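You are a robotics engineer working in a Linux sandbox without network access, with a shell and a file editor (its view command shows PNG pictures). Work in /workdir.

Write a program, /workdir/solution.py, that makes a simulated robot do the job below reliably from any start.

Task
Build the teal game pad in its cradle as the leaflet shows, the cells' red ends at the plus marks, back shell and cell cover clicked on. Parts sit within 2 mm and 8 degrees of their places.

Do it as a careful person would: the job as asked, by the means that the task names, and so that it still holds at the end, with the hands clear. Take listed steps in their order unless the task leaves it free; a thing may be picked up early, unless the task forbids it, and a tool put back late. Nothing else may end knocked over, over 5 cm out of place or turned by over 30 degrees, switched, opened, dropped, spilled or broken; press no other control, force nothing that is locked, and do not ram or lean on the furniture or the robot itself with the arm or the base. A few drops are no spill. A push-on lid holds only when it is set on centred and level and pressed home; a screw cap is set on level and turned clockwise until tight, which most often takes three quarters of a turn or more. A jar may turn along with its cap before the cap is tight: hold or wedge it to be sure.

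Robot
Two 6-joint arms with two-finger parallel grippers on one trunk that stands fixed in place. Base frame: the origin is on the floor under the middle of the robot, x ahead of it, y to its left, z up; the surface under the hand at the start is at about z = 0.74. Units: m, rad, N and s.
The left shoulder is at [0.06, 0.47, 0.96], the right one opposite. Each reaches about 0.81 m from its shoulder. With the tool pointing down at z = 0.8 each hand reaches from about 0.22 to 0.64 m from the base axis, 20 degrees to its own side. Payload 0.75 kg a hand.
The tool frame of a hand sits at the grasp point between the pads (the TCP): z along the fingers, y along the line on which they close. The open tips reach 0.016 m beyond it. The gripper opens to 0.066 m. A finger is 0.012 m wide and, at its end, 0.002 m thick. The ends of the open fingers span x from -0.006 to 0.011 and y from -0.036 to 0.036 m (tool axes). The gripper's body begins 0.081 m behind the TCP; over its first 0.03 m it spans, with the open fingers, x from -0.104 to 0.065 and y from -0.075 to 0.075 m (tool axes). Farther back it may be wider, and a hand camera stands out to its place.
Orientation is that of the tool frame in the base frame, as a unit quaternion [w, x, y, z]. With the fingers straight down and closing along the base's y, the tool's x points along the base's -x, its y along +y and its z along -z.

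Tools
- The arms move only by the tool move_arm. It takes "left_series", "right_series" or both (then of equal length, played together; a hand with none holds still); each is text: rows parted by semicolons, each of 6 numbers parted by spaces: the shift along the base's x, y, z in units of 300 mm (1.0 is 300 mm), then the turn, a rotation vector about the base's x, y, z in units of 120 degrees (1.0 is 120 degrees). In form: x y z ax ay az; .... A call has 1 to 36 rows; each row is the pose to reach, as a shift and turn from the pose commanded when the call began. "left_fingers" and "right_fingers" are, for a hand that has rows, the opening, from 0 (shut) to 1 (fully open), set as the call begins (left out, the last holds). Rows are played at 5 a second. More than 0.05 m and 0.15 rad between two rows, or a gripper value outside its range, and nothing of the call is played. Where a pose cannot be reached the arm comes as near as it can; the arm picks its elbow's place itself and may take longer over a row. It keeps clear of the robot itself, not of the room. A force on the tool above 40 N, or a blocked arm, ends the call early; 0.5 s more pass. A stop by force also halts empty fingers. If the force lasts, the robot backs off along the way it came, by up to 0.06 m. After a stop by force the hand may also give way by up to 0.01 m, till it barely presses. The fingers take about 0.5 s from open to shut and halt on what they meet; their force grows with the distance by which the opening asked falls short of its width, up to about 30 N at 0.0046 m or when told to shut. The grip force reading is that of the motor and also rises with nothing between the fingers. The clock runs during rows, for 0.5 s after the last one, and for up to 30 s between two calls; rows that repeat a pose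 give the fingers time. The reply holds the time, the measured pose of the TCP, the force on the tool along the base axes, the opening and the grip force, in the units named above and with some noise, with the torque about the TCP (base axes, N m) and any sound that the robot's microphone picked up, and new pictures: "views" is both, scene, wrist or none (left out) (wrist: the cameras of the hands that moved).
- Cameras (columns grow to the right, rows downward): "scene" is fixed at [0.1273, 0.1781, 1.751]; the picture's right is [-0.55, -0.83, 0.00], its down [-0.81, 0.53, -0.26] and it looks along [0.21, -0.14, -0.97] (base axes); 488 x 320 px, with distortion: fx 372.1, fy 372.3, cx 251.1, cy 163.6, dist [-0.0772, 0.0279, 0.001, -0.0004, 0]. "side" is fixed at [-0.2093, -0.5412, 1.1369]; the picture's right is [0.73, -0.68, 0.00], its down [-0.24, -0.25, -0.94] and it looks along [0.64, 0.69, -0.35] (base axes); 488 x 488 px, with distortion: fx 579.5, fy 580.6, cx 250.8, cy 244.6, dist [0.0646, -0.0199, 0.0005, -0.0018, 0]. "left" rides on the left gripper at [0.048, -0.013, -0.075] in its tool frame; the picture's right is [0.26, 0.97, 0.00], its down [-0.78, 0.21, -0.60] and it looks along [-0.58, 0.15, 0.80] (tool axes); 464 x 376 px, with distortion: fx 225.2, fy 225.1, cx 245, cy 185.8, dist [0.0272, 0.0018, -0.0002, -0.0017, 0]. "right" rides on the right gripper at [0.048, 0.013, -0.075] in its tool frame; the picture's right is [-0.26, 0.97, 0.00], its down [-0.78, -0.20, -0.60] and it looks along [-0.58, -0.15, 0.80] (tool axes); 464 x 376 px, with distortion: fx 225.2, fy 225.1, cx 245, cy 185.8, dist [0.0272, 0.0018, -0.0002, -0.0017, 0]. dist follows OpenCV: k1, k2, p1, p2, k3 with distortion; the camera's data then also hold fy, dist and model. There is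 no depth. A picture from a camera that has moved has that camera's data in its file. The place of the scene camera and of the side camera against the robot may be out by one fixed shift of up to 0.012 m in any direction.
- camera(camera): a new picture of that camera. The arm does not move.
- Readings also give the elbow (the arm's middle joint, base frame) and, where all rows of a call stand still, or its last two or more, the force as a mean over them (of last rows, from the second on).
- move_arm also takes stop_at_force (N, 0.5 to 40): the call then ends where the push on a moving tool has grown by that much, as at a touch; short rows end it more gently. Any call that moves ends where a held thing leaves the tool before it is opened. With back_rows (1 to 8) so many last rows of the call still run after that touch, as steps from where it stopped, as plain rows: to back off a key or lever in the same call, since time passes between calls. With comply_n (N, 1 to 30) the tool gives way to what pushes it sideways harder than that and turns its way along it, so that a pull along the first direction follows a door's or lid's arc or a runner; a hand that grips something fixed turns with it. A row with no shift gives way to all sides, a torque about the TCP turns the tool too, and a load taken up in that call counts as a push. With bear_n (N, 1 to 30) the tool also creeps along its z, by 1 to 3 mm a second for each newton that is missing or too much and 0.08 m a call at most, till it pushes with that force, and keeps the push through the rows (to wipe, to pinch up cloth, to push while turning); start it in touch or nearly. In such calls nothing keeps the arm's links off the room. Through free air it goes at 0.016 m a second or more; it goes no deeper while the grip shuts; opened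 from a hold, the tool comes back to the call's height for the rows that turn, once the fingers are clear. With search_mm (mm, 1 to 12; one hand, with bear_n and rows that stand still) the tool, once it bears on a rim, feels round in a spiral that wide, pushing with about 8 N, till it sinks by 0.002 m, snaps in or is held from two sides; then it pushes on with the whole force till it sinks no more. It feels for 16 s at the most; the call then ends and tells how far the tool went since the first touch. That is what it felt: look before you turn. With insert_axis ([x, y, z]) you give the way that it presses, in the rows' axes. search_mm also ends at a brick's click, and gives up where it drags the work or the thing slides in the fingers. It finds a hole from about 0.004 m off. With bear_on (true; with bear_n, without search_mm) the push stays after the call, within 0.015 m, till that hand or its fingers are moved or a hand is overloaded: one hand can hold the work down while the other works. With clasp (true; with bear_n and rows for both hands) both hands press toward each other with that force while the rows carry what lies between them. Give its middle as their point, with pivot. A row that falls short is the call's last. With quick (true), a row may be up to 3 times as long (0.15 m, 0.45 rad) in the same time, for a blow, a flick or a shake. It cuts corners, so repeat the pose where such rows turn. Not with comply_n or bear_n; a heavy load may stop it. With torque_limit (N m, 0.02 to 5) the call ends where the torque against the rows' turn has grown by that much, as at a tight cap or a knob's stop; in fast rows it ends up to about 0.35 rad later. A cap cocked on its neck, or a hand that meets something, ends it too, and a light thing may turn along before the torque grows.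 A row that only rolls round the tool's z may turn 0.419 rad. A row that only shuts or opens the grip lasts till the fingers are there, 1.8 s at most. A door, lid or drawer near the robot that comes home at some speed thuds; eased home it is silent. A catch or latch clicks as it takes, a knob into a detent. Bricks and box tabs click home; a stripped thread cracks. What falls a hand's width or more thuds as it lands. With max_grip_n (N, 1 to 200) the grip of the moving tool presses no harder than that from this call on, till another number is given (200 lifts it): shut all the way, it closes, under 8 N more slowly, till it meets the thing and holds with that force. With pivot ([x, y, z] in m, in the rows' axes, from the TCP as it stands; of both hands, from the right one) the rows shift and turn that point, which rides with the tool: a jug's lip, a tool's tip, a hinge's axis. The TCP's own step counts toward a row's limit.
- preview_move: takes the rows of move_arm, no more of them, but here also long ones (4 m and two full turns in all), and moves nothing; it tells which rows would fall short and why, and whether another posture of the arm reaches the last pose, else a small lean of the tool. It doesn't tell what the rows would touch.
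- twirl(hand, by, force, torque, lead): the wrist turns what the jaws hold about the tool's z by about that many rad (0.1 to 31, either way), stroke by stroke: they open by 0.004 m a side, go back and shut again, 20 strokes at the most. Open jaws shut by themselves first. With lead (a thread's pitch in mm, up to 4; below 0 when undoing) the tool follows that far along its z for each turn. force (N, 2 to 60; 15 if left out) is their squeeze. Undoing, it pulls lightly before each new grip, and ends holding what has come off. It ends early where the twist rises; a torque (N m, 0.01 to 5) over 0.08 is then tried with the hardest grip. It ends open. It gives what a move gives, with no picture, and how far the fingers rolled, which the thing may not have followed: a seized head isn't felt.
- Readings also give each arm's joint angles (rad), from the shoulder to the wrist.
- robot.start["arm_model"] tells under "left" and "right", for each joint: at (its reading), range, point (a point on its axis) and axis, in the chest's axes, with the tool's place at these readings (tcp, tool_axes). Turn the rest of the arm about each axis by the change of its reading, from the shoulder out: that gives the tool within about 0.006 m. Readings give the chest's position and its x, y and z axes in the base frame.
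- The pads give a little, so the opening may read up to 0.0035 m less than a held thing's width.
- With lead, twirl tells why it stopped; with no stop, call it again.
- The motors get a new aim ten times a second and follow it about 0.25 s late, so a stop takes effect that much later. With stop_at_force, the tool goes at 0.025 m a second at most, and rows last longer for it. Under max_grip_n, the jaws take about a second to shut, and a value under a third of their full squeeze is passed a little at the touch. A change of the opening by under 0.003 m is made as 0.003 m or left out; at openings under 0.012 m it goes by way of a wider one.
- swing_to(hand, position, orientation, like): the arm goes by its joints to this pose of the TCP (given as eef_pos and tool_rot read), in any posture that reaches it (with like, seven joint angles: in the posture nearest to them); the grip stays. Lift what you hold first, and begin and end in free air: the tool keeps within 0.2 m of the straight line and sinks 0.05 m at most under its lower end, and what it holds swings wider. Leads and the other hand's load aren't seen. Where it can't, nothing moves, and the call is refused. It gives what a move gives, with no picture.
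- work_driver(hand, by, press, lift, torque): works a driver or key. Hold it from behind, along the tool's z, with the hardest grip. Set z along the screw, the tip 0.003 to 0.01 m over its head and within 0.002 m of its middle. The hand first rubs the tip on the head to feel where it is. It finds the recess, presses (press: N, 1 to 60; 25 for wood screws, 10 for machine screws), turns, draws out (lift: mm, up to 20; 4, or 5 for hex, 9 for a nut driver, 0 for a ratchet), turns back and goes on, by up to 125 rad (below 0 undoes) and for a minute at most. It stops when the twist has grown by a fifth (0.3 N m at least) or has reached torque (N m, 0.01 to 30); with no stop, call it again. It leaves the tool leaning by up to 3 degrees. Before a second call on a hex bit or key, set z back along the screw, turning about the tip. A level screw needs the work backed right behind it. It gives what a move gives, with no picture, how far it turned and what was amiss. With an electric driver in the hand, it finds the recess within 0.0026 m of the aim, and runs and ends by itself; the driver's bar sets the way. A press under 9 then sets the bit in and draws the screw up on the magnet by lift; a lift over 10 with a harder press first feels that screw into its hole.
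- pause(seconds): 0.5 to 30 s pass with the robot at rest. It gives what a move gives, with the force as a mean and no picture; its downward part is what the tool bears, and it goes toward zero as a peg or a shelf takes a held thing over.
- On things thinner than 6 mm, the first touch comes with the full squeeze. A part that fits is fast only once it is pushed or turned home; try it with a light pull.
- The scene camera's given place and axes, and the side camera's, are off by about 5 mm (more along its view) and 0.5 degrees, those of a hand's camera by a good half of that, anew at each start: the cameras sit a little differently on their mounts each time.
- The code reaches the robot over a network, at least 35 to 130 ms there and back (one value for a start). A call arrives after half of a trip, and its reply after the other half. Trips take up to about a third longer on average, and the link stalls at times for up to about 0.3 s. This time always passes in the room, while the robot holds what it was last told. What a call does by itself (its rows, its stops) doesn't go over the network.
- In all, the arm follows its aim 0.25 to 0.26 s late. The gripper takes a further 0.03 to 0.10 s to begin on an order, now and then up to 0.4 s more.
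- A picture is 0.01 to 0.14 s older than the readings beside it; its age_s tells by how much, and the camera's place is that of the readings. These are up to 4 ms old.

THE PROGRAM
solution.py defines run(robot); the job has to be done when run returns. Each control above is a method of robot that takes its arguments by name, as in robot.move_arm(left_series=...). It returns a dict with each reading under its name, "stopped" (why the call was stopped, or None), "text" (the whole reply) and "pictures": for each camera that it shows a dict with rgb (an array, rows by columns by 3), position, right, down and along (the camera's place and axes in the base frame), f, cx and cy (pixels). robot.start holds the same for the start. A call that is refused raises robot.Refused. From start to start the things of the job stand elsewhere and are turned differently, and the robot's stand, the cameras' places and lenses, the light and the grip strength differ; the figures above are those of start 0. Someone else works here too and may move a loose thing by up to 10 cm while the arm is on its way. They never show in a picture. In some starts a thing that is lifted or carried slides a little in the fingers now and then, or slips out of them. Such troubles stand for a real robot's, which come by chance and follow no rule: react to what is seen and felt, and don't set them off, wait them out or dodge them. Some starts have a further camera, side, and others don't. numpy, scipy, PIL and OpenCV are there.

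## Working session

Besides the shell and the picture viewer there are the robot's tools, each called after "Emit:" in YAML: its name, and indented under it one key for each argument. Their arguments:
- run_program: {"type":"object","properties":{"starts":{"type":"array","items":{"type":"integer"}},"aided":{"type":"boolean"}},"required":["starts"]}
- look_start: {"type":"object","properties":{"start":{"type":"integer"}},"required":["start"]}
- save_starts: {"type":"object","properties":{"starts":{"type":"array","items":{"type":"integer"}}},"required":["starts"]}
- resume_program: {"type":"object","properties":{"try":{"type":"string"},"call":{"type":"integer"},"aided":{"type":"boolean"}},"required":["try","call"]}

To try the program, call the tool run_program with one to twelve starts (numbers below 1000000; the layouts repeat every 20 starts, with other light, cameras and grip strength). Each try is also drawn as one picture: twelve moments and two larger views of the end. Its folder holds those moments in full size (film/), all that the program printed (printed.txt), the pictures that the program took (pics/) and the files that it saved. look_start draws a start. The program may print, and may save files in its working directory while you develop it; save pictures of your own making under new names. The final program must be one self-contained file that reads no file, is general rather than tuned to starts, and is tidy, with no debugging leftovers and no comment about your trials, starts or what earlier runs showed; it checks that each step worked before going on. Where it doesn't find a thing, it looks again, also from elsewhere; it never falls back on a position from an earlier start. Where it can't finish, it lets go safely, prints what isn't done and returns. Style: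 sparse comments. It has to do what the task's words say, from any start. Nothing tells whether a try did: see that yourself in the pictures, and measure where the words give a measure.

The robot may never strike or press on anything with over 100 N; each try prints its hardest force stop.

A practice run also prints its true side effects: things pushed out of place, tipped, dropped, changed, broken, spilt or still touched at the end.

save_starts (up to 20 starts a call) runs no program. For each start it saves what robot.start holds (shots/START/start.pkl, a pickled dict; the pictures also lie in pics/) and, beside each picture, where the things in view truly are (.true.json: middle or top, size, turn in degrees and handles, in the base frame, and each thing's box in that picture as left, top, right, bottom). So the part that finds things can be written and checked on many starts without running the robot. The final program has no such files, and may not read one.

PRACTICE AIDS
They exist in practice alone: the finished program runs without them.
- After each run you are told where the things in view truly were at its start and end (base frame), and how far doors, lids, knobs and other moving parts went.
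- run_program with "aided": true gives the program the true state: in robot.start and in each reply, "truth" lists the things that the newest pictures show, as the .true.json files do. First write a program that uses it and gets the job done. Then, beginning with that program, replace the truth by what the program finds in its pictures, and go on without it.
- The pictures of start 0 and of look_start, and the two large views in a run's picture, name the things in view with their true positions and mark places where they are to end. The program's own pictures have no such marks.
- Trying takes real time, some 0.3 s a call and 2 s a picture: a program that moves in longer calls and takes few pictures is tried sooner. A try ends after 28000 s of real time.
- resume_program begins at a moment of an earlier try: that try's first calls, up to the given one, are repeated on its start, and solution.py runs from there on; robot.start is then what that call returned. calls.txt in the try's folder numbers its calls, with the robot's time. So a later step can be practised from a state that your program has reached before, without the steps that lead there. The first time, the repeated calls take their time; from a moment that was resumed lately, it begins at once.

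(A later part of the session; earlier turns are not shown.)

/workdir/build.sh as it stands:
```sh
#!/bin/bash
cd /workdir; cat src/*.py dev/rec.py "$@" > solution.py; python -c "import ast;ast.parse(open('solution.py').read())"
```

```bash
cd /workdir && cat src/c_vision.py src/h_search.py
```

```text
# ---------------------------------------------------------------- pictures

class Picture:
    """One picture of a hand camera, with the camera's pose in the base frame."""

    def __init__(self, shot):
        self.rgb = np.ascontiguousarray(shot['rgb'])
        self.size = np.array(self.rgb.shape[1::-1])
        self.focal = np.array([shot['f'], shot.get('fy', shot['f'])], float)
        self.centre = np.array([shot['cx'], shot['cy']], float)
        self.dist = np.array(shot.get('dist', np.zeros(5)), float)
        u, _, vt = np.linalg.svd(np.array([shot['right'], shot['down'], shot['along']]).T)
        self.read = pose(np.array(shot['position']) * 1000, u @ vt)
        self.pose = self.read.copy()
        self.tones = 12 * np.sqrt(self.smooth + 12)
        self.masked = np.zeros(self.rgb.shape[:2], np.uint8)
        self.gain = np.ones(3, np.float32)

    @property
    def smooth(self):
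        return cv2.GaussianBlur(self.rgb.astype(np.float32), (0, 0), 0.7)

    def colours(self, pixels):
        """Hue in degrees, chroma and value at the pixels."""
        rgb = ((sample(self.tones, pixels) / 12) ** 2 - 12) * self.gain
        colours = cv2.cvtColor(rgb.reshape(1, -1, 3), cv2.COLOR_RGB2HSV).reshape(rgb.shape)
        colours[..., 1] *= colours[..., 2]
        return colours

    @cached_property
    def edge_maps(self):
        """For eight directions, how clear an edge across that direction lies near each pixel."""
        gx, gy = (cv2.Sobel(self.tones, cv2.CV_32F, *order) / 8 for order in ((1, 0), (0, 1)))
        slopes = [np.linalg.norm(gx * np.cos(a) + gy * np.sin(a), axis=2) for a in np.arange(8) * np.pi / 8]
        pure = [np.maximum(slopes[k] - slopes[k - 4], 0).astype(np.float32) for k in range(8)]
        return np.array([cv2.dilate(255 * m / (m + 4), np.ones((3, 3))) for m in pure], np.uint8)

    def project(self, points):
        """Pixels of points given in the camera's frame."""
        k1, k2, p1, p2 = self.dist[:4]
        x, y = (np.clip(points[..., k] / np.maximum(points[..., 2], 1), -3, 3) for k in (0, 1))
        r = x * x + y * y
        gain = 1 + r * (k1 + r * k2)
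        return np.stack([x * gain + 2 * p1 * x * y + p2 * (r + 2 * x * x),
                         y * gain + 2 * p2 * x * y + p1 * (r + 2 * y * y)], -1) * self.focal + self.centre

    def pixels(self, points):
        return self.project(carry(inverse(self.pose), points))

    def rays(self, pixels):
        K = np.array([[self.focal[0], 0, self.centre[0]], [0, self.focal[1], self.centre[1]], [0, 0, 1]])
        flat = cv2.undistortPoints(np.asarray(pixels, float).reshape(-1, 1, 2), K, self.dist).reshape(-1, 2)
        return unit(np.c_[flat, np.ones(len(flat))]) @ self.pose[:3, :3].T

    def on_plane(self, pixels, height):
        rays, eye = self.rays(pixels), self.pose[:3, 3]
        return eye + rays * ((height - eye[2]) / np.minimum(rays[:, 2], -0.05))[:, None]

    def framed(self, pixels, margin=3):
        return ((pixels >= margin) & (pixels < self.size - margin - 1)).all(-1)

    def clear(self, pixels, margin=3):
        """Which pixels lie in the picture and beside the fingers."""
        at = np.clip(pixels + 0.5, 0, self.size - 1).astype(int)
        return self.framed(pixels, margin) & (self.masked[at[..., 1], at[..., 0]] == 0)


def sample(image, pixels):
    flat = pixels.reshape(-1, pixels.shape[-2], 2).astype(np.float32)
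    values = cv2.remap(image, flat, None, cv2.INTER_LINEAR, borderMode=cv2.BORDER_REPLICATE)
    return values.reshape(pixels.shape[:-1] + image.shape[2:])


def visible_edges(picture, shape, T, others=()):
    """Indices of the shape's edge points that the picture shows; poses are in the camera's frame."""
    k = shape.facing(inverse(T)[:3, 3])
    k = k[picture.clear(picture.project(carry(T, shape.points[k])))]
    for other, U in others:
        back = inverse(U)
        k = k[~other.hides(carry(back @ T, shape.points[k] + 0.45 * shape.free[k]), back[:3, 3])]
    return k


def distinct_edges(picture, shape, T, k):
    """Drops the creases that run so close to another edge that the picture cannot part them."""
    _, uv, normals = edge_frames(picture, T, shape.points[k], shape.tangents[k])
    way = inverse(T)[:3, 3] - shape.points[k]
    crease = ((way * shape.first[k]).sum(1) > 0) == ((way * shape.second[k]).sum(1) > 0)
    a, b = cKDTree(uv).query_pairs(4.5, output_type='ndarray').T
    a, b = np.r_[a, b], np.r_[b, a]
    apart = abs(((uv[a] - uv[b]) * normals[a]).sum(1))
    crowded = (apart > 0.5) & (apart < 3.5) & (abs((normals[a] * normals[b]).sum(1)) > 0.9) & crease[a]
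    crowded &= abs(((shape.points[k[a]] - shape.points[k[b]]) * unit(shape.first + shape.second)[k[a]]).sum(1)) > 0.4
    return np.delete(k, a[crowded])


def edge_frames(picture, T, points, tangents):
    """Camera-frame points, their pixels and the edges' normals in the picture."""
    P = carry(T, points)
    uv = picture.project(P)
    along = unit(picture.project(P + 0.1 * tangents @ T[:3, :3].T) - uv)
    return P, uv, along[:, ::-1] * (1, -1)


def nearest_edges(picture, uv, normals, spread):
    """For each pixel the offset along its normal to the likeliest edge, and that edge's strength."""
    reach = np.ceil(2.2 * spread + 1.5)
    t = np.arange(-reach, reach + 0.25, 0.5)
    line = uv[:, None] + normals[:, None] * t[:, None]
    side = normals[:, None, ::-1] * (1, -1)
    profile = sum(sample(picture.tones, line + k * side) for k in (-1.2, 0, 1.2)) / 3
    slope = np.linalg.norm(profile[:, 2:] - profile[:, :-2], axis=2)
    left, mid, right = slope[:, :-2], slope[:, 1:-1], slope[:, 2:]
    peaks = (mid >= left) & (mid > right) & picture.clear(line[:, 2:-2], 1)
    worth = peaks * mid ** 2 / (mid ** 2 + 6 ** 2) * mid ** 0.3 * np.exp(-0.5 * (t[2:-2] / spread) ** 2)
    rows, best = np.arange(len(uv)), worth.argmax(1)
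    a, b, c = left[rows, best], mid[rows, best], right[rows, best]
    offset = t[2:-2][best] + 0.25 * (a - c) / np.minimum(a - 2 * b + c, -1e-6)
    found = worth[rows, best] > 0
    return np.where(found, offset, 0), b * found


def pixel_motion(picture, T, P, normals):
    """How far a nudge of T moves the points P along their normals, in pixels."""
    across = normals * picture.focal / P[:, 2:]
    by_point = np.c_[across, -(across * P[:, :2]).sum(1) / P[:, 2]]
    return np.c_[by_point, np.cross(P - T[:3, 3], by_point)]


def edge_equations(picture, T, points, tangents, spread):
    """Residuals in pixels, their weights, and their derivatives by a nudge of T."""
    P, uv, normals = edge_frames(picture, T, points, tangents)
    offset, strength = nearest_edges(picture, uv, normals, spread)
    return offset, strength ** 2 / (strength ** 2 + 5 ** 2), pixel_motion(picture, T, P, normals)


@dataclass
class Sighting:
    """A pose fitted in one picture, with its information matrix, and the share and amount of edges that bear it out."""
    picture: Picture
    pose: np.ndarray
    information: np.ndarray
    support: float
    count: int
    evidence: float = 0.0

    def __post_init__(self):
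        self.camera = self.picture.pose.copy()
        self.pose = pose(self.pose[:3, 3], spin(spin_of(self.pose)))


def doubt(across, height, tilt, yaw):
    """An information matrix from standard deviations in mm and degrees."""
    return np.diag(np.r_[across, across, height, np.radians([tilt, tilt, yaw])] ** -2.0)


def both(R):
    return np.kron(np.eye(2), R)


def fit(picture, shape, start, prior, spreads=(4, 2.5, 1.5, 1, 0.8), others=(), mean=None):
    """Moves the shape from its start till its edges lie on the picture's; all poses are in the base frame."""
    back = inverse(picture.pose)
    axes = both(back[:3, :3])
    T, mean, prior = back @ start, back @ (start if mean is None else mean), axes @ prior @ axes.T
    others = [(other, back @ U) for other, U in others]
    for index, spread in enumerate(spreads):
        if index % 2 == 0:
            k = distinct_edges(picture, shape, T, visible_edges(picture, shape, T, others))
            if len(k) < 12:
                return Sighting(picture, start, np.zeros((6, 6)), 0.0, 0)
            k = k[::len(k) // 600 + 1]
        for _ in range(2):
            offset, weight, J = edge_equations(picture, T, shape.points[k], shape.tangents[k], spread)
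            step, pull = np.zeros(6), prior @ difference(mean, T)
            for _ in range(3):
                w = weight / (1 + ((offset - J @ step) / (0.6 * spread + 0.1)) ** 2) ** 2
                H = J.T @ (J * w[:, None])
                step = np.linalg.solve(H + prior, J.T @ (w * offset) + pull)
            T = nudged(T, step)
    merit, uv = weight * np.exp(-0.5 * ((offset - J @ step) / 0.7) ** 2), picture.project(carry(T, shape.points[k]))
    evidence = ((merit - 0.1) / cKDTree(uv).query_ball_point(uv, 1.8, return_length=True)).sum()
    return Sighting(picture, picture.pose @ T, axes.T @ H @ axes, merit.mean(), len(k), evidence)


def sweep(picture, shape, T, radius, others=()):
    """The level shift of T within the radius at which its edges best meet the picture's: (merit, pose)."""
    back = inverse(picture.pose)
    k = visible_edges(picture, shape, back @ T, [(other, back @ U) for other, U in others])
    if len(k) < 12:
        return 0.0, T
    k = k[::len(k) // 120 + 1]
    P, uv, normals = edge_frames(picture, back @ T, shape.points[k], shape.tangents[k])
    motion = np.stack([picture.project(P + back[:3, axis]) - uv for axis in (0, 1)])
    pitch = 1.5 / np.linalg.norm(motion, axis=2).mean()
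    line = np.arange(-(radius // pitch), radius // pitch + 1) * pitch
    shifts = np.stack(np.meshgrid(line, line), -1).reshape(-1, 2)
    shifts = shifts[np.linalg.norm(shifts, axis=1) <= radius]
    at = np.clip(uv + 0.5 + np.tensordot(shifts, motion, 1), 0, picture.size - 1).astype(int)
    direction = np.round(np.arctan2(normals[:, 1], normals[:, 0]) * 8 / np.pi).astype(int) % 8
    column, row = at[..., 0], at[..., 1]
    merit = np.where(picture.masked[row, column], 50, picture.edge_maps[direction, row, column]).mean(1) / 255
    merit *= 1 - 0.08 * (shifts ** 2).sum(1) / max(radius, 1) ** 2
    best = merit.argmax()
    return merit[best], shifted(T, np.r_[shifts[best], 0])


def squareness(picture, T):
    """How clearly a square shows at the origin of T, as a complex number with four times its turn as the angle."""
    line = np.linspace(-7, 7, 57)
    patch = np.stack([*np.meshgrid(line, line), np.zeros((57, 57))], -1)
    pixels = picture.pixels(carry(T, patch))
    down, across = np.gradient(cv2.GaussianBlur(sample(picture.tones, pixels).mean(2), (0, 0), 1.2))
    slope = (across + 1j * down) * picture.clear(pixels) * (np.linalg.norm(patch, axis=2) < 6.5)
    return (slope ** 4 / (abs(slope) ** 2 + 1e-9)).sum() / ((abs(slope) ** 2).sum() + 1e-9)


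# ---------------------------------------------------------------- search

# Ranges of hue, chroma and value; glare leaves the first two as they are.
COLOURS = {'orange': (17, 27, 75, 255, 150, 999), 'purple': (268, 278, 42, 120, 100, 200), 'pink': (-26, -16, 60, 135, 150, 999),
           'white': (20, 70, 3, 26, 195, 999), 'grey': (-20, 50, 0, 13, 140, 185), 'black': (0, 360, 0, 5, 0, 52),
           'brass': (38, 50, 65, 255, 95, 999), 'yellow': (45, 54, 70, 255, 110, 999), 'red': (-8, 10, 55, 255, 80, 999),
           'green': (118, 146, 22, 62, 55, 115), 'holder': (32, 46, 15, 30, 150, 200), 'pad': (25, 70, 3, 20, 165, 205),
           'teal': (172, 180, 32, 100, 75, 145), 'mat': (212, 228, 17, 31, 70, 105)}
MAT_COLOUR = np.array([67, 76, 92])
PITCH = 2.0
BENCH = np.stack(np.meshgrid(np.arange(150, 850, PITCH), np.arange(-580, 540, PITCH), indexing='ij'), -1)


def likeness(colours, name):
    h0, h1, c0, c1, v0, v1 = COLOURS[name]
    hue, chroma, value = np.moveaxis(colours, -1, 0)
    off_hue = np.radians(abs((hue - (h0 + h1) / 2 + 180) % 360 - 180) - (h1 - h0) / 2)
    misses = (off_hue * chroma / (3 + 0.015 * chroma), np.maximum(c0 - chroma, chroma - c1) / (3 + 0.08 * chroma),
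              np.maximum(v0 - value, value - v1) / (10 + 0.2 * value))
    return np.exp(-0.5 * sum(np.maximum(miss, 0) ** 2 for miss in misses))


def balance(views, mat):
    """Sets each view's gains so that the mat has its standard colour."""
    points = BENCH[::5, ::5][(abs(BENCH[::5, ::5] - mat) < MAT / 2 - 30).all(2)]
    points, logs = np.c_[points, np.full(len(points), TABLE)], {}
    for view in views:
        pixels = view.pixels(points)
        shown = view.clear(pixels) & (unit(points - view.pose[:3, 3]) @ view.pose[:3, 2] > 0.5)
        logs[view] = np.log(sample(view.smooth, pixels)[shown] + 1)
    for view in views:
        usual = np.median(np.vstack([own for other, own in logs.items() if other.arm is view.arm]), 0)
        alike = logs[view][np.ptp(logs[view] - usual, axis=1) < 0.25]
        view.gain = (MAT_COLOUR / np.exp(np.median(alike, 0) if len(alike) > 40 else usual)).astype(np.float32)


def bench_cells(points):
    at = np.clip(np.round((points[..., :2] - BENCH[0, 0]) / PITCH), 0, np.array(BENCH.shape[:2]) - 1).astype(int)
    return at[..., 0], at[..., 1]


def mosaic(views, colour, height):
    """For each cell of the bench, how well the views agree that the colour lies there at this height."""
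    size = BENCH.shape[1::-1]
    coarse = cv2.resize(BENCH, (size[0] // 5, size[1] // 5))
    coarse = np.dstack([coarse, np.full(coarse.shape[:2], height)])
    total, weights = np.zeros(BENCH.shape[:2]), np.full(BENCH.shape[:2], 1e-3)
    for view in views:
        way = view.pose[:3, 3] - coarse
        weight = unit(way)[..., 2] ** 6 * 200 ** 2 / (way ** 2).sum(-1) * (way @ view.pose[:3, 2] < -30)
        pixels = cv2.resize(view.pixels(coarse).astype(np.float32), size)
        weight = cv2.resize(weight, size)
        used = weight > 0.002
        used[used] = view.clear(pixels[used])
        total[used] += weight[used] * likeness(view.colours(pixels)[used], colour)
        weights[used] += weight[used]
    return (total / weights).astype(np.float32)


def peaks(response, count, apart):
    """The cells of the highest peaks."""
    top = (response == cv2.dilate(response, np.ones((2 * int(apart / PITCH) + 1,) * 2))) & (response > 0.08)
    return np.argwhere(top)[np.argsort(-response[top])[:count]]


def plan_view(shape, T):
    """For each colour that the shape shows from above: its cells, its height and the cells round about."""
    points, colours = carry(T, shape.skin[0]), np.array([p.colour for p in shape.prisms])[shape.skin[2] - 1]
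    half = int(np.linalg.norm(points[:, :2], axis=1).max() / PITCH) + 6
    top = np.full((2 * half + 1,) * 2, -1)
    order = np.argsort(points[:, 2])
    top[tuple(np.round(points[order, :2] / PITCH).astype(int).T + half)] = order
    near = cv2.dilate((top >= 0).astype(np.uint8), cv2.getStructuringElement(cv2.MORPH_ELLIPSE, (9, 9))) > 0
    return {name: (own, points[top[own], 2].mean(), near & ~own)
            for name in COLOURS if (own := (top >= 0) & (colours[top] == name)).sum() > 0.12 * (top >= 0).sum()}


def screens(things, thing):
    """The shapes and poses of the other things that may hide this one."""
    return [(other.kind.shape, other.pose) for other in things if other is not thing and other.kind is not CRADLE
            and np.linalg.norm(other.middle - thing.middle) < other.kind.shape.radius + thing.kind.shape.radius + 25]


def paint(picture, shape, T, others=()):
    """How well the picture has the shape's colours where the shape would show."""
    points, normals, numbers = (a[:600] for a in shape.skin)
    eye = carry(inverse(T), picture.pose[:3, 3])
    weight = np.maximum((normals * unit(eye - points)).sum(1), 0) * (0.25 + np.maximum(normals @ T[2, :3], 0) ** 2)
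    pixels = picture.pixels(carry(T, points))
    weight *= picture.clear(pixels) & ~shape.hides(points + 0.7 * normals, eye)
    for other, U in others:
        weight *= ~other.hides(carry(inverse(U) @ T, points), carry(inverse(U), picture.pose[:3, 3]))
    colours, names = picture.colours(pixels), np.array([p.colour for p in shape.prisms])[numbers - 1]
    heights = points @ T[2, :3]
    unshaded = colours * np.where((heights < heights.max() - 0.5)[:, None], (1, 2, 2), 1)
    shares = [(np.sqrt(weight[own].sum()), np.average(np.maximum(likeness(colours[own], name), likeness(unshaded[own], name)), 0, weight[own]))
              for name in COLOURS if weight[own := names == name].sum() > 2]
    return np.average([share for _, share in shares], weights=[size for size, _ in shares]) if shares else 0.0


def ranked(views, middle, radius, others):
    """The views that show the spot, the best first."""
    points = middle + 0.7 * radius * about(Z, np.arange(8) * np.pi / 4)[..., 0]

    def worth(view):
        eye = view.pose[:3, 3]
        shown = view.clear(view.pixels(points)) & ((points - eye) @ view.pose[:3, 2] > 30)
        for other, U in others:
            shown &= ~other.hides(carry(inverse(U), points), carry(inverse(U), eye))
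        return shown.mean() ** 2 * (eye - middle)[2] ** 0.5 / np.linalg.norm(eye - middle) ** 1.5

    worths = np.array([worth(view) for view in views])
    return [views[k] for k in np.argsort(-worths) if worths[k] > 0.3 * worths.max()]


def looseness(kind, T, across, height, tilt, yaw):
    """A prior for a fit that keeps a round part from rolling about its own axis."""
    prior = doubt(across, height, tilt, yaw)
    prior[3:, 3:] += (kind.turns == ROUND or kind is CROSS) * 1e5 * np.outer(T[:3, 2], T[:3, 2])
    return prior


@dataclass
class Find:
    score: float
    thing: Thing
    sightings: list


def examine(views, kind, guess, others, height=1.5, tilt=0.7):
    """Fits a guess in several views and tells how well they bear out the pose that they agree on."""
    loose, T, information, sightings = looseness(kind, guess, 6, height, tilt, 10), guess, np.zeros((6, 6)), []
    for view in views:
        start = sweep(view, kind.shape, T, 3, others)[1]
        seen = fit(view, kind.shape, start, loose, (3, 2, 1.5, 1), others, T)
        sightings.append(seen)
        weight = trust(seen) * seen.support ** 2
        information += weight
        T = nudged(T, np.linalg.solve(information + 0.1 * loose, weight @ difference(seen.pose, T)))
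    tight, scores = looseness(kind, T, 0.5, 0.5, 0.3, 1.5), []
    for view in views:
        seen = fit(view, kind.shape, T, tight, (1.5, 1), others)
        scores.append(seen.support * np.sqrt(paint(view, kind.shape, seen.pose, others)))
    return Find(np.mean(sorted(scores)[len(scores) // 4:]) * min(1, 0.6 + 0.2 * len(scores)), Thing(kind, T), sightings)


def overlap(thing, other):
    points, normals, _ = (a[:600] for a in thing.kind.shape.skin)
    return (other.kind.shape.inside(carry(inverse(other.pose) @ thing.pose, points - 0.6 * normals)) > 0).mean() > 0.15


def likely_spots(views, kind, rests, area, count):
    """Where the bench has the colours of the part: for each spot the poses that could lie there."""
    shape, images, poses, responses = kind.shape, {}, [], []
    for rest in rests:
        for yaw in np.arange(0, 360 / (kind.turns if abs(rest[2, 2]) > 0.999 else 1), np.clip(300 / shape.radius, 6, 20)):
            poses.append(turned(Z, yaw) @ rest)
            matches = [np.zeros(area.shape, np.float32)]
            for name, (own, height, beside) in plan_view(shape, poses[-1]).items():
                if name not in images:
                    images[name] = mosaic(views, name, kind.level + 0.9 * height)
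                matches.append(cv2.filter2D(images[name], -1, own / own.sum() - beside / beside.sum()))
            responses.append(np.clip(255 * area * sum(matches) / max(len(matches) - 1, 1), 0, 255).astype(np.uint8))
    responses, spots = np.array(responses), []
    for row, column in peaks(responses.max(0) / 255, count, 0.8 * shape.radius):
        there = responses[:, max(row - 1, 0):row + 2, max(column - 1, 0):column + 2].max((1, 2))
        spots.append([shifted(poses[k], np.r_[BENCH[row, column], kind.level]) for k in np.flatnonzero(there > (0.8 if shape.radius > 20 else 0.55) * there.max())])
    return spots


def leanings(T):
    """Poses in which a flat thing at T may lean on something."""
    for axis, degrees in ((X, 0), (X, 11), (X, -11), (X, 24), (X, -24), (Y, 9), (Y, -9)):
        yield lifted(T @ turned(axis, degrees), (24 if axis is X else 60) * abs(np.sin(np.radians(degrees))))


def settled(thing):
    """The pose nearest to the thing's in which it lies the usual way on its level."""
    kind = thing.kind
    T = turned(Z, heading(thing.pose @ inverse(kind.rests[0]))) @ lifted(kind.rests[0], kind.level)
    return shifted(T, (thing.middle - carry(T, kind.shape.middle)) * (1, 1, 0))


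def footing(things, thing):
    """The thing, lifted onto whatever is known to lie under it."""
    points = carry(thing.pose, thing.kind.shape.skin[0])
    return Thing(thing.kind, lifted(thing.pose, max(0, -np.percentile(Relief(things, thing.middle).above(points, 0), 25) + 1)))


def promise(views, kind, guesses, things, anyhow):
    """A quick test of the guesses for one spot: (merit, the best guesses, the views and the things that screen it)."""
    shape, thing = kind.shape, Thing(kind, guesses[0])
    if anyhow:
        rise = footing(things, thing).middle[2] - thing.middle[2]
        guesses = [lifted(T, height) for T in guesses for height in {0, rise, TABLE - kind.level}]
        thing = Thing(kind, lifted(thing.pose, rise))
    if kind is BOARD:
        guesses = [U for T in guesses for U in leanings(T)]
    others = screens(things, thing)
    good = ranked(views, thing.middle, shape.radius, others)[:4]
    if not good:
        return 0.0, [], good, others
    swept = sorted((sweep(good[0], shape, T, 4 + shape.radius / 8, others) for T in guesses), key=lambda item: -item[0])
    checks = [(view, *sweep(view, shape, swept[0][1], 4, others)) for view in good[:3]]
    merit = np.mean([edges * np.sqrt(paint(view, shape, T, others)) for view, edges, T in checks])
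    return merit, [T for _, T in swept[:min(6, 1 + len(swept) // 5)]], good, others


def search(views, kind, things, area, anyhow=False):
    """The likeliest places of a kind of part, the best first; the area weighs each cell of the bench."""
    spots = likely_spots(views, kind, kind.rests if anyhow else kind.rests[:1], area, 4 if kind.shape.radius > 60 else
                         12 if kind.shape.radius > 20 else 40)
    found = []
    for _, guesses, good, others in sorted((promise(views, kind, spot, things, anyhow) for spot in spots), key=lambda item: -item[0])[:7]:
        for T in guesses:
            found.append(examine(good, kind, T, others, *((8, 8) if kind is BOARD else (4, 6) if anyhow else (1.5, 0.7))))
            if found[-1].score < 0.15:
                break
    for find in found:
        find.score *= area[bench_cells(find.thing.middle)] * (0.85 if kind.tumble(find.thing.pose) > FALLEN else 1)
    return assign(found, things, lambda kind: len(found))


def assign(finds, things, wanted):
    """The best of the finds that leave each other and the things room, as many of each kind as are wanted."""
    chosen = []
    for find in sorted(finds, key=lambda find: -find.score):
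        kind, taken = find.thing.kind, [other.thing for other in chosen]
        if sum(other.kind is kind for other in taken) < wanted(kind) and not any(
                overlap(find.thing, other) for other in things + taken):
            chosen.append(find)
    return chosen


def search_area(mat, things):
    """How likely a loose part is in each cell: most on the mat, but for its stud, and less round about."""
    x, y = np.moveaxis(BENCH - mat, -1, 0)
    area = np.select([(x < -260) | (x > 300) | (y < -500) | (y > 400) | (BENCH[..., 0] < TRUNK),
                      (x > 210) | (y > 335) | (y < -430), y < -335, np.hypot(x - 180, y + 305) < 9], [0, 0.7, 0.9, 0.65], 1)
    for thing in things:
        if thing.kind is not BOARD:
            area[bench_cells(carry(thing.pose, thing.kind.shape.skin[0]))] = 0
    return area


def find_mat(views):
    """The middle of the blue mat and a map of where it lies bare."""
    bare = mosaic(views, 'mat', TABLE)
    response = cv2.blur(bare, tuple(int(side / PITCH) | 1 for side in MAT[::-1]), borderType=cv2.BORDER_CONSTANT)
    return BENCH[np.unravel_index(response.argmax(), response.shape)], bare


def needed(kind):
    return sum(step.kind is kind for step in STEPS)


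def find_parts(views, mat, things, groups):
    """Finds the parts group by group; the kinds of one group compete for the places."""
    finds = []
    for group in groups:
        known = things + [find.thing for find in finds]
        area = search_area(mat, known)
        rivals = [find for kind in group for find in search(views, kind, known, area) if find.score > 0.25]
        finds += assign(rivals, known, needed)
        for kind in group:  # dev
            trace('found', kind.name, *[f"{f.score:.2f}{'*' if any(f is g for g in finds) else ''}@{f.thing.middle.round().astype(int)}" for f in rivals if f.thing.kind is kind][:needed(kind) + 2])  # dev
    return finds
```

```bash
cd /workdir && cat dev/rec.py dev/t57.py dev/t67.py dev/sum.py tr.sh dev/ed.py dev/logs.py dev/show.py; cat src/d_fingers.py | head -40
```

```text
import os, pickle, time
_T0 = time.time()
_CALLS = [0]
def trace(*a):
    with open('trace.txt', 'a') as f:
        with np.printoptions(precision=2, suppress=True, linewidth=200):
            print(f'[{_CALLS[0]}]', *[round(float(x), 2) if isinstance(x, (float, np.floating)) else x for x in a], file=f)
def dump(**k):
    with open('log.pkl', 'ab') as f: pickle.dump(dict(call=_CALLS[0], **k), f)
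def record(arm, path, free):
    dump(what='follow', side=arm.side, path=np.array(path), free=free, q=arm.q, aim=arm.aim, seen=arm.picture is not None, errors=arm.errors.copy(), force=arm.force)
def slim(r):
    r = {k: v for k, v in r.items() if k not in ('text',)}
    if r.get('pictures'): r['pictures'] = {n: {k: v for k, v in p.items() if k != 'rgb'} for n, p in r['pictures'].items()}
    return r
class Recorder:
    def __init__(self, robot):
        self.robot, self.start, self.Refused = robot, robot.start, robot.Refused
        dump(what='start', reply=slim(robot.start))
    def __getattr__(self, name):
        def call(**k):
            r = getattr(self.robot, name)(**k); _CALLS[0] += 1
            dump(what='call', name=name, args=k, reply=slim(r))
            extra = {k: v for k, v in r.items() if v and not k.startswith(('left_', 'right_', 'chest', 'clock', 'text', 'pictures', 'truth', 'stops so')) and 'joints allow' not in k}
            if extra: trace(extra)
            return r
        return call
def shown(sighting, thing, why=''):
    dump(what='sight', side=sighting.picture.arm.side, kind=thing.kind.name, camera=sighting.camera, pose=sighting.pose, support=sighting.support, count=sighting.count, why=why, mount=sighting.picture.arm.mount, gap=sighting.picture.gap)

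KINDS = {k.name: k for k in [*KEYS.values(), MENU, CROSS, MOTOR, SHOULDER, SQUARE, NARROW, BOARD, CELL, BACK, COVER, FRONT, CRADLE]}
_ARM = ('mount', 'errors', 'encoder_bias', 'drift_doubt', 'opening', 'hold', 'aim', 'astray', 'mat', 'q')
def checkpoint(job):
    state = dict(clock=job.busy.reply['clock'], busy=job.arms.index(job.busy), mat=job.mat, bare=(job.bare * 255).astype(np.uint8), width=job.width, grasp=job.grasp,
                 things=[(t.kind.name, t.pose, STEPS.index(t.step) if t.step else None, t.local, t.sure) for t in job.things],
                 last={k.name: v for k, v in job.last_seen.items()},
                 arms=[({k: getattr(a, k) for k in _ARM}, job.things.index(a.load) if a.load else None) for a in job.arms])
    os.makedirs('states', exist_ok=True)
    with open(f'states/{_CALLS[0]}.pkl', 'wb') as f: pickle.dump(state, f)
def load_state(job, state):
    job.things = [Thing(KINDS[n], T, None if s is None else STEPS[s], *L) for n, T, s, *L in state['things']]
    job.front, job.mat, job.bare, job.width = job.things[0], state['mat'], state['bare'].astype(np.float32) / 255, state['width']
    job.grasp = state.get('grasp')
    job.busy, job.last_seen = job.arms[state['busy']], {KINDS[k]: v for k, v in state['last'].items()}
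    for a, (d, load) in zip(job.arms, state['arms']):
        a.__dict__.update(d); a.load = None if load is None else job.things[load]
def restore(job):
    if job.robot.start['clock'] < 1: return False
    import glob
    s = os.getcwd().split('_start')[-1].split('_')[0]
    for f in sorted(glob.glob(f'../*_start{s}*/states/*.pkl'), reverse=True):
        state = pickle.load(open(f, 'rb'))
        if abs(state['clock'] - job.robot.start['clock']) < 0.02:
            load_state(job, state); _CALLS[0] = int(os.path.basename(f)[:-4]); trace('restored', f); return True
    raise SystemExit('no state')
def skip_steps():
    n = int(os.getcwd().split('_start')[-1].split('_')[0])
    todo = {1: STEPS[4:], 2: STEPS[14:], 3: STEPS[7:11] + STEPS[14:], 4: STEPS[9:11] + STEPS[14:], 5: STEPS[9:11]}.get(n // 100, STEPS)
    Job.open_steps = lambda self: [step for step in todo if not any(thing.step is step for thing in self.things)]
exec(open('/workdir/dev/logs.py').read())
import time
K={k.name:k for k in [*KEYS.values(),MENU,CROSS,MOTOR,SHOULDER,SQUARE,NARROW,BOARD,CELL,BACK,COVER,FRONT,CRADLE]}
def state(run,c):
    A=arms_of(run);arms=list(A.values())
    fs=sorted(glob.glob(f'/workdir/runs/{run}/states/*.pkl'),key=lambda f:abs(int(f.split('/')[-1][:-4])-c))
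    st=pickle.load(open(fs[0],'rb'))
    return arms,[Thing(K[n],T,None if s is None else STEPS[s],*L) for n,T,s,*L in st['things']]
if __name__=='__main__':
  for run,c,steps in (('021_start43',232,STEPS[9:11]),('021_start44',291,STEPS[9:11]),('021_start45',293,STEPS[9:11]),('021_start313',107,STEPS[9:11]),('021_start43',346,STEPS[14:15]),('021_start44',484,STEPS[14:15])):
    arms,things=state(run,c)
    for step in steps:
        t=[t for t in things if t.kind is step.kind and t.local is None][0]
        t0=time.time();p=plan_transfer(arms,things,t,lifted(things[0].pose@step.seat,step.slack),lambda:[np.array([310.,0]),np.array([350.,150])],3)
        R=Relief([o for o in things if o is not t],p.put[:3,3])
        print(run,p.arm.side,round(p.cost,1),p.seats,p.width,carry(p.grasp,TIP).round(1),round(angle(p.pick[:3,2],-Z)),round(angle(p.put[:3,2],-Z)),'stroke',R.stroke(p.put,p.width),round(time.time()-t0,1))
exec(open('/workdir/dev/t57.py').read().replace("__main__","x"))
def rep(run,p,t0,kind):
    T0,T1=p.pick@inverse(p.grasp),p.put@inverse(p.grasp)
    print(run,kind.name,p.arm.side,round(p.cost,1),'seat' if p.seats else 'relay',p.width,carry(p.grasp,TIP).round(1),'lean',round(angle(p.pick[:3,2],-Z)),round(angle(p.put[:3,2],-Z)),'tumble',round(kind.tumble(T0)),round(kind.tumble(T1)),'q',p.arm.joints_for(p.put)[1:3].round(2),'t',round(time.time()-t0,1))
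spots=lambda:[np.array([310.,0]),np.array([350.,150]),np.array([350.,-150]),np.array([450.,260]),np.array([450.,-260])]
if __name__=='__main__':
  for run,c,i in (('022_start50',427,10),('022_start53',452,10),('021_start313',233,10),('022_start48',357,9),('022_start48',402,10),('022_start54',91,0),('022_start47',489,10),('022_start49',49,0),('022_start48',207,6),('021_start43',346,14),('021_start43',420,16),('021_start43',448,17)):
    arms,things=state(run,c);step=STEPS[i]
    for t in [t for t in things if t.kind is step.kind and t.step is None][:1]:
        t0=time.time();rep(run,plan_transfer(arms,things,t,step.goals(things[0].pose),spots,3),t0,t.kind)
  arms,things=state('022_start48',49)
  for i in (0,4,7,9,6):
    step=STEPS[i];t=[t for t in things if t.kind is step.kind][0]
    for r in t.kind.rests[1:]:
        t.pose=turned(Z,40,(380,-120,TABLE))@r
        t0=time.time();rep('flip',plan_transfer(arms,things[:2]+[t],t,step.goals(things[0].pose),spots,3),t0,t.kind)
import sys,re,glob
for d in sorted(glob.glob(f'/workdir/runs/{sys.argv[1]}*')):
    out=[];cur=None
    for l in open(d+'/trace.txt'):
        m=re.match(r'\[(\d+)\] +(\S+)(.*)',l)
        if not m: continue
        c,w,r=int(m[1]),m[2],m[3]
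        if w=='STEP':
            n=re.match(r' (.*?) (left|right) (\S+) (seat|relay)',r); out.append(f"\n  {c} {n[1][:8]}/{n[2][0]}{'>' if n[4]=='relay' else ''}{float(n[3]):.0f}:")
        elif w in('LAND','WIGGLE','PUSH'):
            v=re.search(r'\[(.*?)\]',r)[1].split(); out.append(f"{w[0]}{float(v[2]):.1f}")
        elif w=='miss': out.append('m')
        elif w=='CHECK': v=re.search(r'\[(.*?)\]',r)[1].split(); out.append('C'+re.search(r' (-?\d+\.\d+)',r)[1]+f'z{float(v[2]):.1f}')
        elif w=='PRESS': out.append('PRESS')
        elif w=='seek': out.append('SEEK')
        elif w=='SETBACK': out.append('!!'+r.strip()[-28:]+'!!')
        elif 'snap' in l: out.append('snap')
    s=' '.join(out)
    if len(sys.argv)<=2: s=s.replace('\n ',' |')
    print(d.split('/')[-1],s)
#!/bin/bash
# tr.sh RUN [from] [to] [pattern]
awk -v a=${2:-0} -v b=${3:-99999} '{n=substr($1,2)+0; if(n>=a&&n<=b)print}' /workdir/runs/$1/trace.txt | grep -E "${4:-STEP|LAND|WIGGLE|PUSH|turn|CHECK|SETBACK|seek|gap|PRESS|push|heard|stopped}" | sed -E 's/ +/ /g; s/\[ /[/g; s/ \]/]/g' | cut -c1-${W:-150}
def sub(path, old, new):
    path='/workdir/src/'+[f for f in __import__('os').listdir('/workdir/src') if f.startswith(path)][0]
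    s=open(path).read()
    assert s.count(old)==1, (path, s.count(old), old[:70])
    open(path,'w').write(s.replace(old,new))
def between(path, start, end, new):
    path='/workdir/src/'+[f for f in __import__('os').listdir('/workdir/src') if f.startswith(path)][0]
    s=open(path).read()
    assert s.count(start)==1, (path, s.count(start), start[:70])
    a=s.index(start); b=s.index(end,a+1)
    open(path,'w').write(s[:a]+new+s[b:])
exec(open('/workdir/dev/eng.py').read())
def readlog(run):
    out=[]
    with open(f'/workdir/runs/{run}/log.pkl','rb') as f:
        while True:
            try: out.append(pickle.load(f))
            except EOFError: break
    return out
def dummy_arm(side):
    a=Arm.__new__(Arm);a.side=side;a.sign=-1 if side=='left' else 1;a.shoulder=np.array([60.0, -470.0 * a.sign, 960.0]);a.errors=np.zeros(6)
    along = unit([-0.577, -0.1528 * a.sign, 0.8024]);right = unit(np.cross(along, Z))
    a.nominal_mount = pose((48.2, 12.7 * a.sign, -74.7), np.c_[right, np.cross(along, right), along]);a.mount=a.nominal_mount
    return a
def logpic(run,call,side,L=None,mount=None,camera=None,gap=None):
    c=[l for l in L if l['what']=='call' and l['call']==call][0]
    s=dict(c['reply']['pictures'][side]);n=sum(1 for l in L if l['what']=='call' and l['call']<=call and side in (l['reply'].get('pictures') or {}))
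    files=sorted(glob.glob(f'/workdir/runs/{run}/pics/*_{side}.png'),key=lambda f:int(f.split('/')[-1].split('_')[0]))
    if not files[0].split('/')[-1].startswith('000'): n-=1
    s['rgb']=cv2.imread(files[n])[:,:,::-1].copy()
    p=Picture(s);p.gap=1000*c['reply'][side+'_finger_gap']
    if camera is not None: p.pose=camera
    if mount is not None: mask_fingers(p,mount,p.gap)
    return p
def logpic(run,call,side,L=None,mount=None,camera=None,gap=None):
    c=[l for l in L if l['what']=='call' and l['call']==call][0]
    s=dict(c['reply']['pictures'][side]);n=sum(1 for l in L if l['what']=='call' and l['call']<=call and side in (l['reply'].get('pictures') or {}))
    files=sorted(glob.glob(f'/workdir/runs/{run}/pics/*_{side}.png'),key=lambda f:int(f.split('/')[-1].split('_')[0]))
    n-=0 if side in (L[0]['reply'].get('pictures') or {}) else 1
    s['rgb']=cv2.imread(files[n])[:,:,::-1].copy()
    p=Picture(s);p.gap=1000*c['reply'][side+'_finger_gap']
    if camera is not None: p.pose=camera
    if mount is not None: mask_fingers(p,mount,p.gap)
    return p
def arms_of(run):
    st=pickle.load(open(sorted(glob.glob(f'/workdir/runs/{run}/states/*.pkl'))[0],'rb'));A={k:dummy_arm(k) for k in('left','right')}
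    for a,(d,_) in zip(A.values(),st['arms']): a.mount,a.errors,a.mat=d['mount'],d['errors'],d['mat']
    return A
def posed(run,call,L,A):
    c=[l for l in L if l['what']=='call' and l['call']==call][0];side=next(iter(c['reply']['pictures']));a=A[side]
    p=logpic(run,call,side,L,a.mount);p.arm=a;p.q=a.backward(p.read@inverse(a.nominal_mount));p.pose=a.tool_at(p.q)@a.mount;p.call=call
    return p
exec(open('/workdir/dev/logs.py').read())
K={k.name:k for k in [*KEYS.values(),MENU,CROSS,MOTOR,SHOULDER,SQUARE,NARROW,BOARD,CELL,BACK,COVER,FRONT]}
def show(run,cs,s=3,half=(70,60),cols=4,full=False,plain=False,only=None,gam=.7,on=False):
    L=readlog(run);ims=[]
    for c in cs:
        S=[l for l in L if l['what']=='sight' and l['call']==c]
        call=[l for l in L if l['what']=='call' and l['call']==c][0]
        if not call['reply'].get('pictures'): continue
        side=S[0]['side'] if S else next(iter(call['reply']['pictures']))
        mount=([l['mount'] for l in L if l['what']=='sight' and l['side']==side]+[dummy_arm(side).mount])[0]
        p=logpic(run,c,side,L,mount,S[0]['camera'] if S else None)
        if only: S=[l for l in S if only in l['kind']]
        items=[(K[l['kind']].shape,inverse(p.pose)@l['pose']) for l in S]
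        tip=p.project(carry(inverse(mount),TIP))-(0,15)
        if on and S: tip=p.pixels(carry(S[0]['pose'],K[S[0]['kind']].shape.middle))
        f=np.vstack([np.linspace(a,b,8) for a,b in zip(finger_section(16.5),np.roll(finger_section(16.5),2,0))])
        items.append(p.project(carry(inverse(mount),on_fingers(f,p.gap).reshape(-1,3))))
        box=None if full else np.r_[tip-half,tip+half]
        ims.append(label(draw(p,[] if plain else items,s,box,gam),f'{c} '+' '.join(f"{l['kind'][:4]}:{l['support']:.2f}" for l in S)))
    tile(ims,cols)
if __name__=='__main__':
    a=sys.argv;o=eval('dict('+(a[3] if len(a)>3 else '')+')');show(a[1],eval(a[2]),**o)


# ---------------------------------------------------------------- fingers

TIP = np.array([3.9, 0.0, 16.5])


def finger_section(z):
    """The corners of the +y finger's cross section at this z of the tool, with the fingers shut."""
    back = TIP[2] - z
    return np.array([(x, y, z) for x in (8.8 + 0.199 * back, -1 - 0.365 * back) for y in (0.102 * back - 0.12, 1.92 + 0.442 * back)])


FINGER_PIECES = [np.vstack([finger_section(16.5), finger_section(-40)]),
                 np.array([(x, y, z) for x, z in ((20, -39), (25.5, -45), (25, -53), (19.5, -60), (19.5, -76), (-30, -68),
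                                                  (-21.6, -40)) for y in (1.7 - 0.102 * z, 27.5 - 0.15 * (z + 39))])]


def finger_skin():
    rows = []
    for z in (16.5, 15, 13, 11, 8, 5, 1, -4, -10, -18, -28, -40):
        near_in, near_out, far_in, far_out = finger_section(z)
        rows += [np.linspace(near_in, far_in, 5), np.linspace(near_out, far_out, 5)]
    return np.vstack(rows)


def box_skin(low, high):
    return np.array(list(itertools.product(*(np.linspace(a, b, int((b - a) / 25) + 2) for a, b in zip(low, high)))))


FINGER_SKIN = finger_skin()
BODY = np.vstack([box_skin((-35, -75, -111), (35, 75, -81)), box_skin((-104, -30, -130), (-60, 30, -85)),
                  box_skin((35, -35, -111), (68, 35, -78)), box_skin((-35, -40, -200), (35, 40, -200))[::2]])


def on_fingers(points, gap):
    """Points of the +y finger, on both fingers at this opening."""
    return np.stack([(points + Y * gap / 2) * (1, side, 1) for side in (1, -1)])
```

```bash
cd /workdir && python dev/sum.py 022; ls runs | tail -20; du -sh runs; df -h /workdir | tail -1
```

```text
022_start47  | 49 pink key/l2: L4.1 L0.1 C0.74z1.9 C0.74z0.7  | 69 orange k/r>7: !!ange key is not where it was!! SEEK SEEK  | 80 orange k/r>8:  | 91 orange k/l3: m L3.6 L0.9 C0.72z0.4  | 114 purple k/r6: L3.6 L-0.1 C0.46z1.7 C0.48z0.4  | 136 white ke/r>6: m  | 152 white ke/l2: m L3.2 L-1.2 C0.29z0.6 C0.36z0.3  | 179 menu key/l5: SEEK SEEK SEEK  | 207 menu key/r>7: SEEK  | 210 menu key/r>7:  | 221 menu key/l3: L0.9 C0.55z0.2  | 238 menu key/linf: SEEK SEEK SEEK  | 267 menu key/r4: L3.1 L0.2 C0.41z1.7 C0.43z0.9  | 291 cross ke/r2: L4.1 L-0.4 C0.58z-0.7  | 310 motor/l0: L5.1 P-1.2 C0.62z0.3 C0.63z0.8  | 335 motor/r0: L4.5 P-1.5 C0.22z-1.0 C0.39z0.5  | 360 shoulder/r>7:  | 372 shoulder/l4: m L8.2 L8.2 W1.6 C0.12z5.4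 C0.1z3.7 !!ulder key is not in its seat!! SEEK  | 403 shoulder/r>9:  | 415 shoulder/l4: L7.9 L7.9 W8.0 W7.7 L7.9 L7.7 W3.8 L0.6 C0.17z3.4 C0.15z4.2 !!ulder key is not in its seat!! SEEK  | 451 shoulder/l9: m m m m L8.6 L6.8 W-0.3 C0.51z3.0 C0.59z1.5  | 486 shoulder/linf: !!oulder key cannot be reached!! SEEK  | 489 shoulder/linf: !!oulder key cannot be reached!! SEEK  | 492 shoulder/linf: !!oulder key cannot be reached!! SEEK  | 495 shoulder/linf: !!oulder key cannot be reached!!
022_start48  | 49 pink key/r4: L7.0 W5.7 L5.7 W-0.2 C0.65z1.1  | 68 orange k/r3: L3.7 L0.2 C0.4z0.8 C0.52z0.8  | 88 purple k/r2: L7.3 W4.3 L2.2 C0.41z0.4 C0.44z-0.1  | 110 white ke/r2: L5.0 W1.6 C0.39z1.2 C0.41z0.9  | 131 menu key/r2: L3.1 L-0.0 C0.42z0.0 C0.43z0.2  | 152 menu key/r1: !!menu key slid in the fingers!!  | 167 menu key/r1: L5.3 W5.3 W5.1 !!menu key slid in the fingers!!  | 188 menu key/r2: L2.9 L-3.0 C0.34z1.1 C0.31z0.8  | 207 cross ke/r13: SEEK  | 213 cross ke/r13: !!grip on the cross key failed!! SEEK SEEK SEEK  | 254 cross ke/r13: SEEK  | 260 cross ke/r13: L4.4 L3.2 C0.59z-0.8  | 279 motor/r1: L2.9 P-1.5 C0.69z-0.3  | 301 motor/r0: !!he motor slid in the fingers!!  | 314 motor/r0: L7.3 W3.5 P0.5 C0.6z0.6 C0.58z0.7 PRESS C0.63z0.3 C0.62z0.2  | 357 shoulder/r5: L8.1 L8.1 W8.0 W7.8 L8.2 L7.7 W8.0 W7.8 L8.0 L8.3 W7.9 W7.6 L7.9 L1.3 C0.52z1.8 C0.57z0.3  | 402 shoulder/r2: L10.5 W9.6 W4.2 L2.8 C0.56z0.3  | 422 square p/l5: L4.0 W1.6 L1.9 C0.81z2.6 C0.78z2.5 PRESS C0.76z2.7 C0.75z2.6 !!quare pad does not sit right!!  | 459 square p/l11: m m m L3.0 L2.5 W4.2 W4.3 L2.5 L2.6 W2.3 W4.5 L2.9 L2.8 W3.9 W4.2 L2.9 L2.5 W4.4 W3.9 !!he square pad does not go in!!  | 515 square p/r4: L4.1 W3.3 W4.6 L3.2 L2.4 W4.6 W2.8 L2.3 W2.4 W1.8 C0.72z2.8 C0.73z2.7 PRESS C0.76z2.9 C0.75z2.8 !!quare pad does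 not sit right!!  | 562 square p/r10: L3.1 L2.5 W4.6 W2.7 L2.1 W2.2 W2.5 C0.72z2.9 C0.72z2.8 PRESS C0.76z3.0 C0.75z2.8 !!quare pad does not sit right!!
022_start49  | 49 pink key/r>6:  | 60 pink key/l2: L3.4 L0.3 C0.56z0.6  | 78 orange k/l1: L4.9 L-0.1 C0.77z0.4  | 95 purple k/l2: m m L3.0 L1.5 C0.38z0.5 C0.44z0.1  | 122 white ke/l1: L4.0 L-0.0 C0.54z0.4  | 139 menu key/r>5: m  | 155 menu key/l1: L2.3 L-0.3 C0.55z0.2  | 173 menu key/r>7: m  | 189 menu key/l2: L3.6 L-0.4 C0.3z-0.3 C0.33z0.1  | 213 cross ke/r5: m m m L5.4 L5.3 W1.5 L0.6 C0.67z-0.9  | 245 motor/l0: m L4.6 P-1.4 C0.51z1.5 C0.61z0.7  | 274 motor/l1: L6.7 W6.7 W6.9 P4.2 P0.5 C0.0z6.0 C0.02z4.9 !!the motor is not in its seat!! SEEK SEEK SEEK !!no motor is to be seen!! SEEK !!no motor is to be seen!! SEEK  | 373 motor/l18: SEEK SEEK SEEK !!no motor is to be seen!!
022_start50  | 49 pink key/r>7:  | 60 pink key/l3: m L6.1 W4.0 L2.1 C0.75z1.4 C0.74z0.8  | 86 orange k/r>7: m  | 103 orange k/l3: !!ange key is not where it was!! SEEK SEEK  | 114 orange k/l4: m m L3.7 L1.8 C0.66z0.6  | 139 purple k/r>9: m m  | 160 purple k/l4: L1.1 C0.61z1.0  | 178 white ke/r>5:  | 190 white ke/l2: m L6.1 W3.2 L0.2 C0.46z0.7  | 213 menu key/r>8:  | 225 menu key/l4: L1.4 L-0.5 C0.53z0.4  | 244 menu key/r>13: m m  | 264 menu key/l9: m L5.1 W-0.3 C0.48z0.1  | 290 cross ke/r6: !!grip on the cross key failed!! SEEK  | 305 cross ke/r6: L4.7 L2.6 C0.69z-0.9  | 323 motor/l1: L4.5 P-1.5 C0.74z-0.5 C0.71z-0.4  | 348 motor/r4: L4.0 P-2.1 C0.58z-1.2 C0.68z-0.7  | 374 shoulder/l5: m m m L9.5 W8.7 W8.5 L8.6 L5.2 L2.7 C0.63z-0.1  | 411 shoulder/r>23: m  | 427 shoulder/l20: !!ft arm stopped: out of reach!! !!ft arm stopped: out of reach!! !! no way there; nothing moved!! !! no way there; nothing moved!!
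022_start53  | 49 pink key/r>10:  | 62 pink key/l4: L3.7 L0.8 C0.74z0.9  | 81 orange k/r>7:  | 93 orange k/l3: m L2.5 L0.7 C0.7z0.6  | 115 purple k/r>12: m m  | 137 purple k/l4: m L5.2 W1.2 C0.63z0.2  | 161 white ke/r>6:  | 173 white ke/l2: L2.7 L0.1 C0.47z0.8  | 191 menu key/r>9:  | 203 menu key/l5: L1.3 L1.2 C0.41z0.5 C0.47z0.2 PRESS C0.51z0.4  | 237 menu key/r>12:  | 249 menu key/l9: L4.8 W4.8 W4.6 L1.6 L-0.4 C0.37z-0.1 C0.45z-0.0  | 283 cross ke/r7: L3.5 L3.9 W4.6 W4.7 L7.0 W2.1 L3.8 W4.7 W4.2 C0.61z-0.6  | 311 motor/l1: m L5.2 P-1.3 C0.77z-0.5 C0.73z-0.1  | 341 motor/r2: L6.8 W6.2 W6.9 P6.3 L3.6 P-1.1 C0.68z-0.9  | 378 shoulder/r>8: m  | 394 shoulder/l5: m m m L6.5 L6.7 W-2.0 C0.64z0.8 SEEK  | 443 shoulder/linf: SEEK SEEK  | 452 shoulder/linf: !!oulder key cannot be reached!! SEEK SEEK  | 461 shoulder/linf: !!oulder key cannot be reached!! SEEK SEEK  | 470 shoulder/linf: !!oulder key cannot be reached!! SEEK SEEK  | 479 shoulder/linf: !!oulder key cannot be reached!!
022_start54  | 49 pink key/r>8:  | 60 pink key/l4: !!pink key is not where it was!! SEEK SEEK SEEK  | 88 pink key/linf: !!e pink key cannot be reached!! SEEK  | 91 pink key/linf: !!e pink key cannot be reached!! SEEK  | 94 pink key/linf: !!e pink key cannot be reached!!
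018_start212
019_start212
020_start104
020_start105
020_start307
020_start409
020_start42
020_start43
021_start302
021_start304
021_start313
021_start43
021_start44
021_start45
022_start47
022_start48
022_start49
022_start50
022_start53
022_start54
2.5G	runs
/dev/vda        252G  4.2G   77G   6% /
```

```bash
cd /workdir && grep -c "left the fingers" runs/*/trace.txt | grep -v ":0"; echo "picks:"; cat runs/0{14,15,16,17,18,19,20,21,22}*/trace.txt | grep -c " gap "; ./build.sh && python -c "
import ast;ast.parse(open('solution.py').read());print('ok')"
```

```text
picks:
251
ok
```

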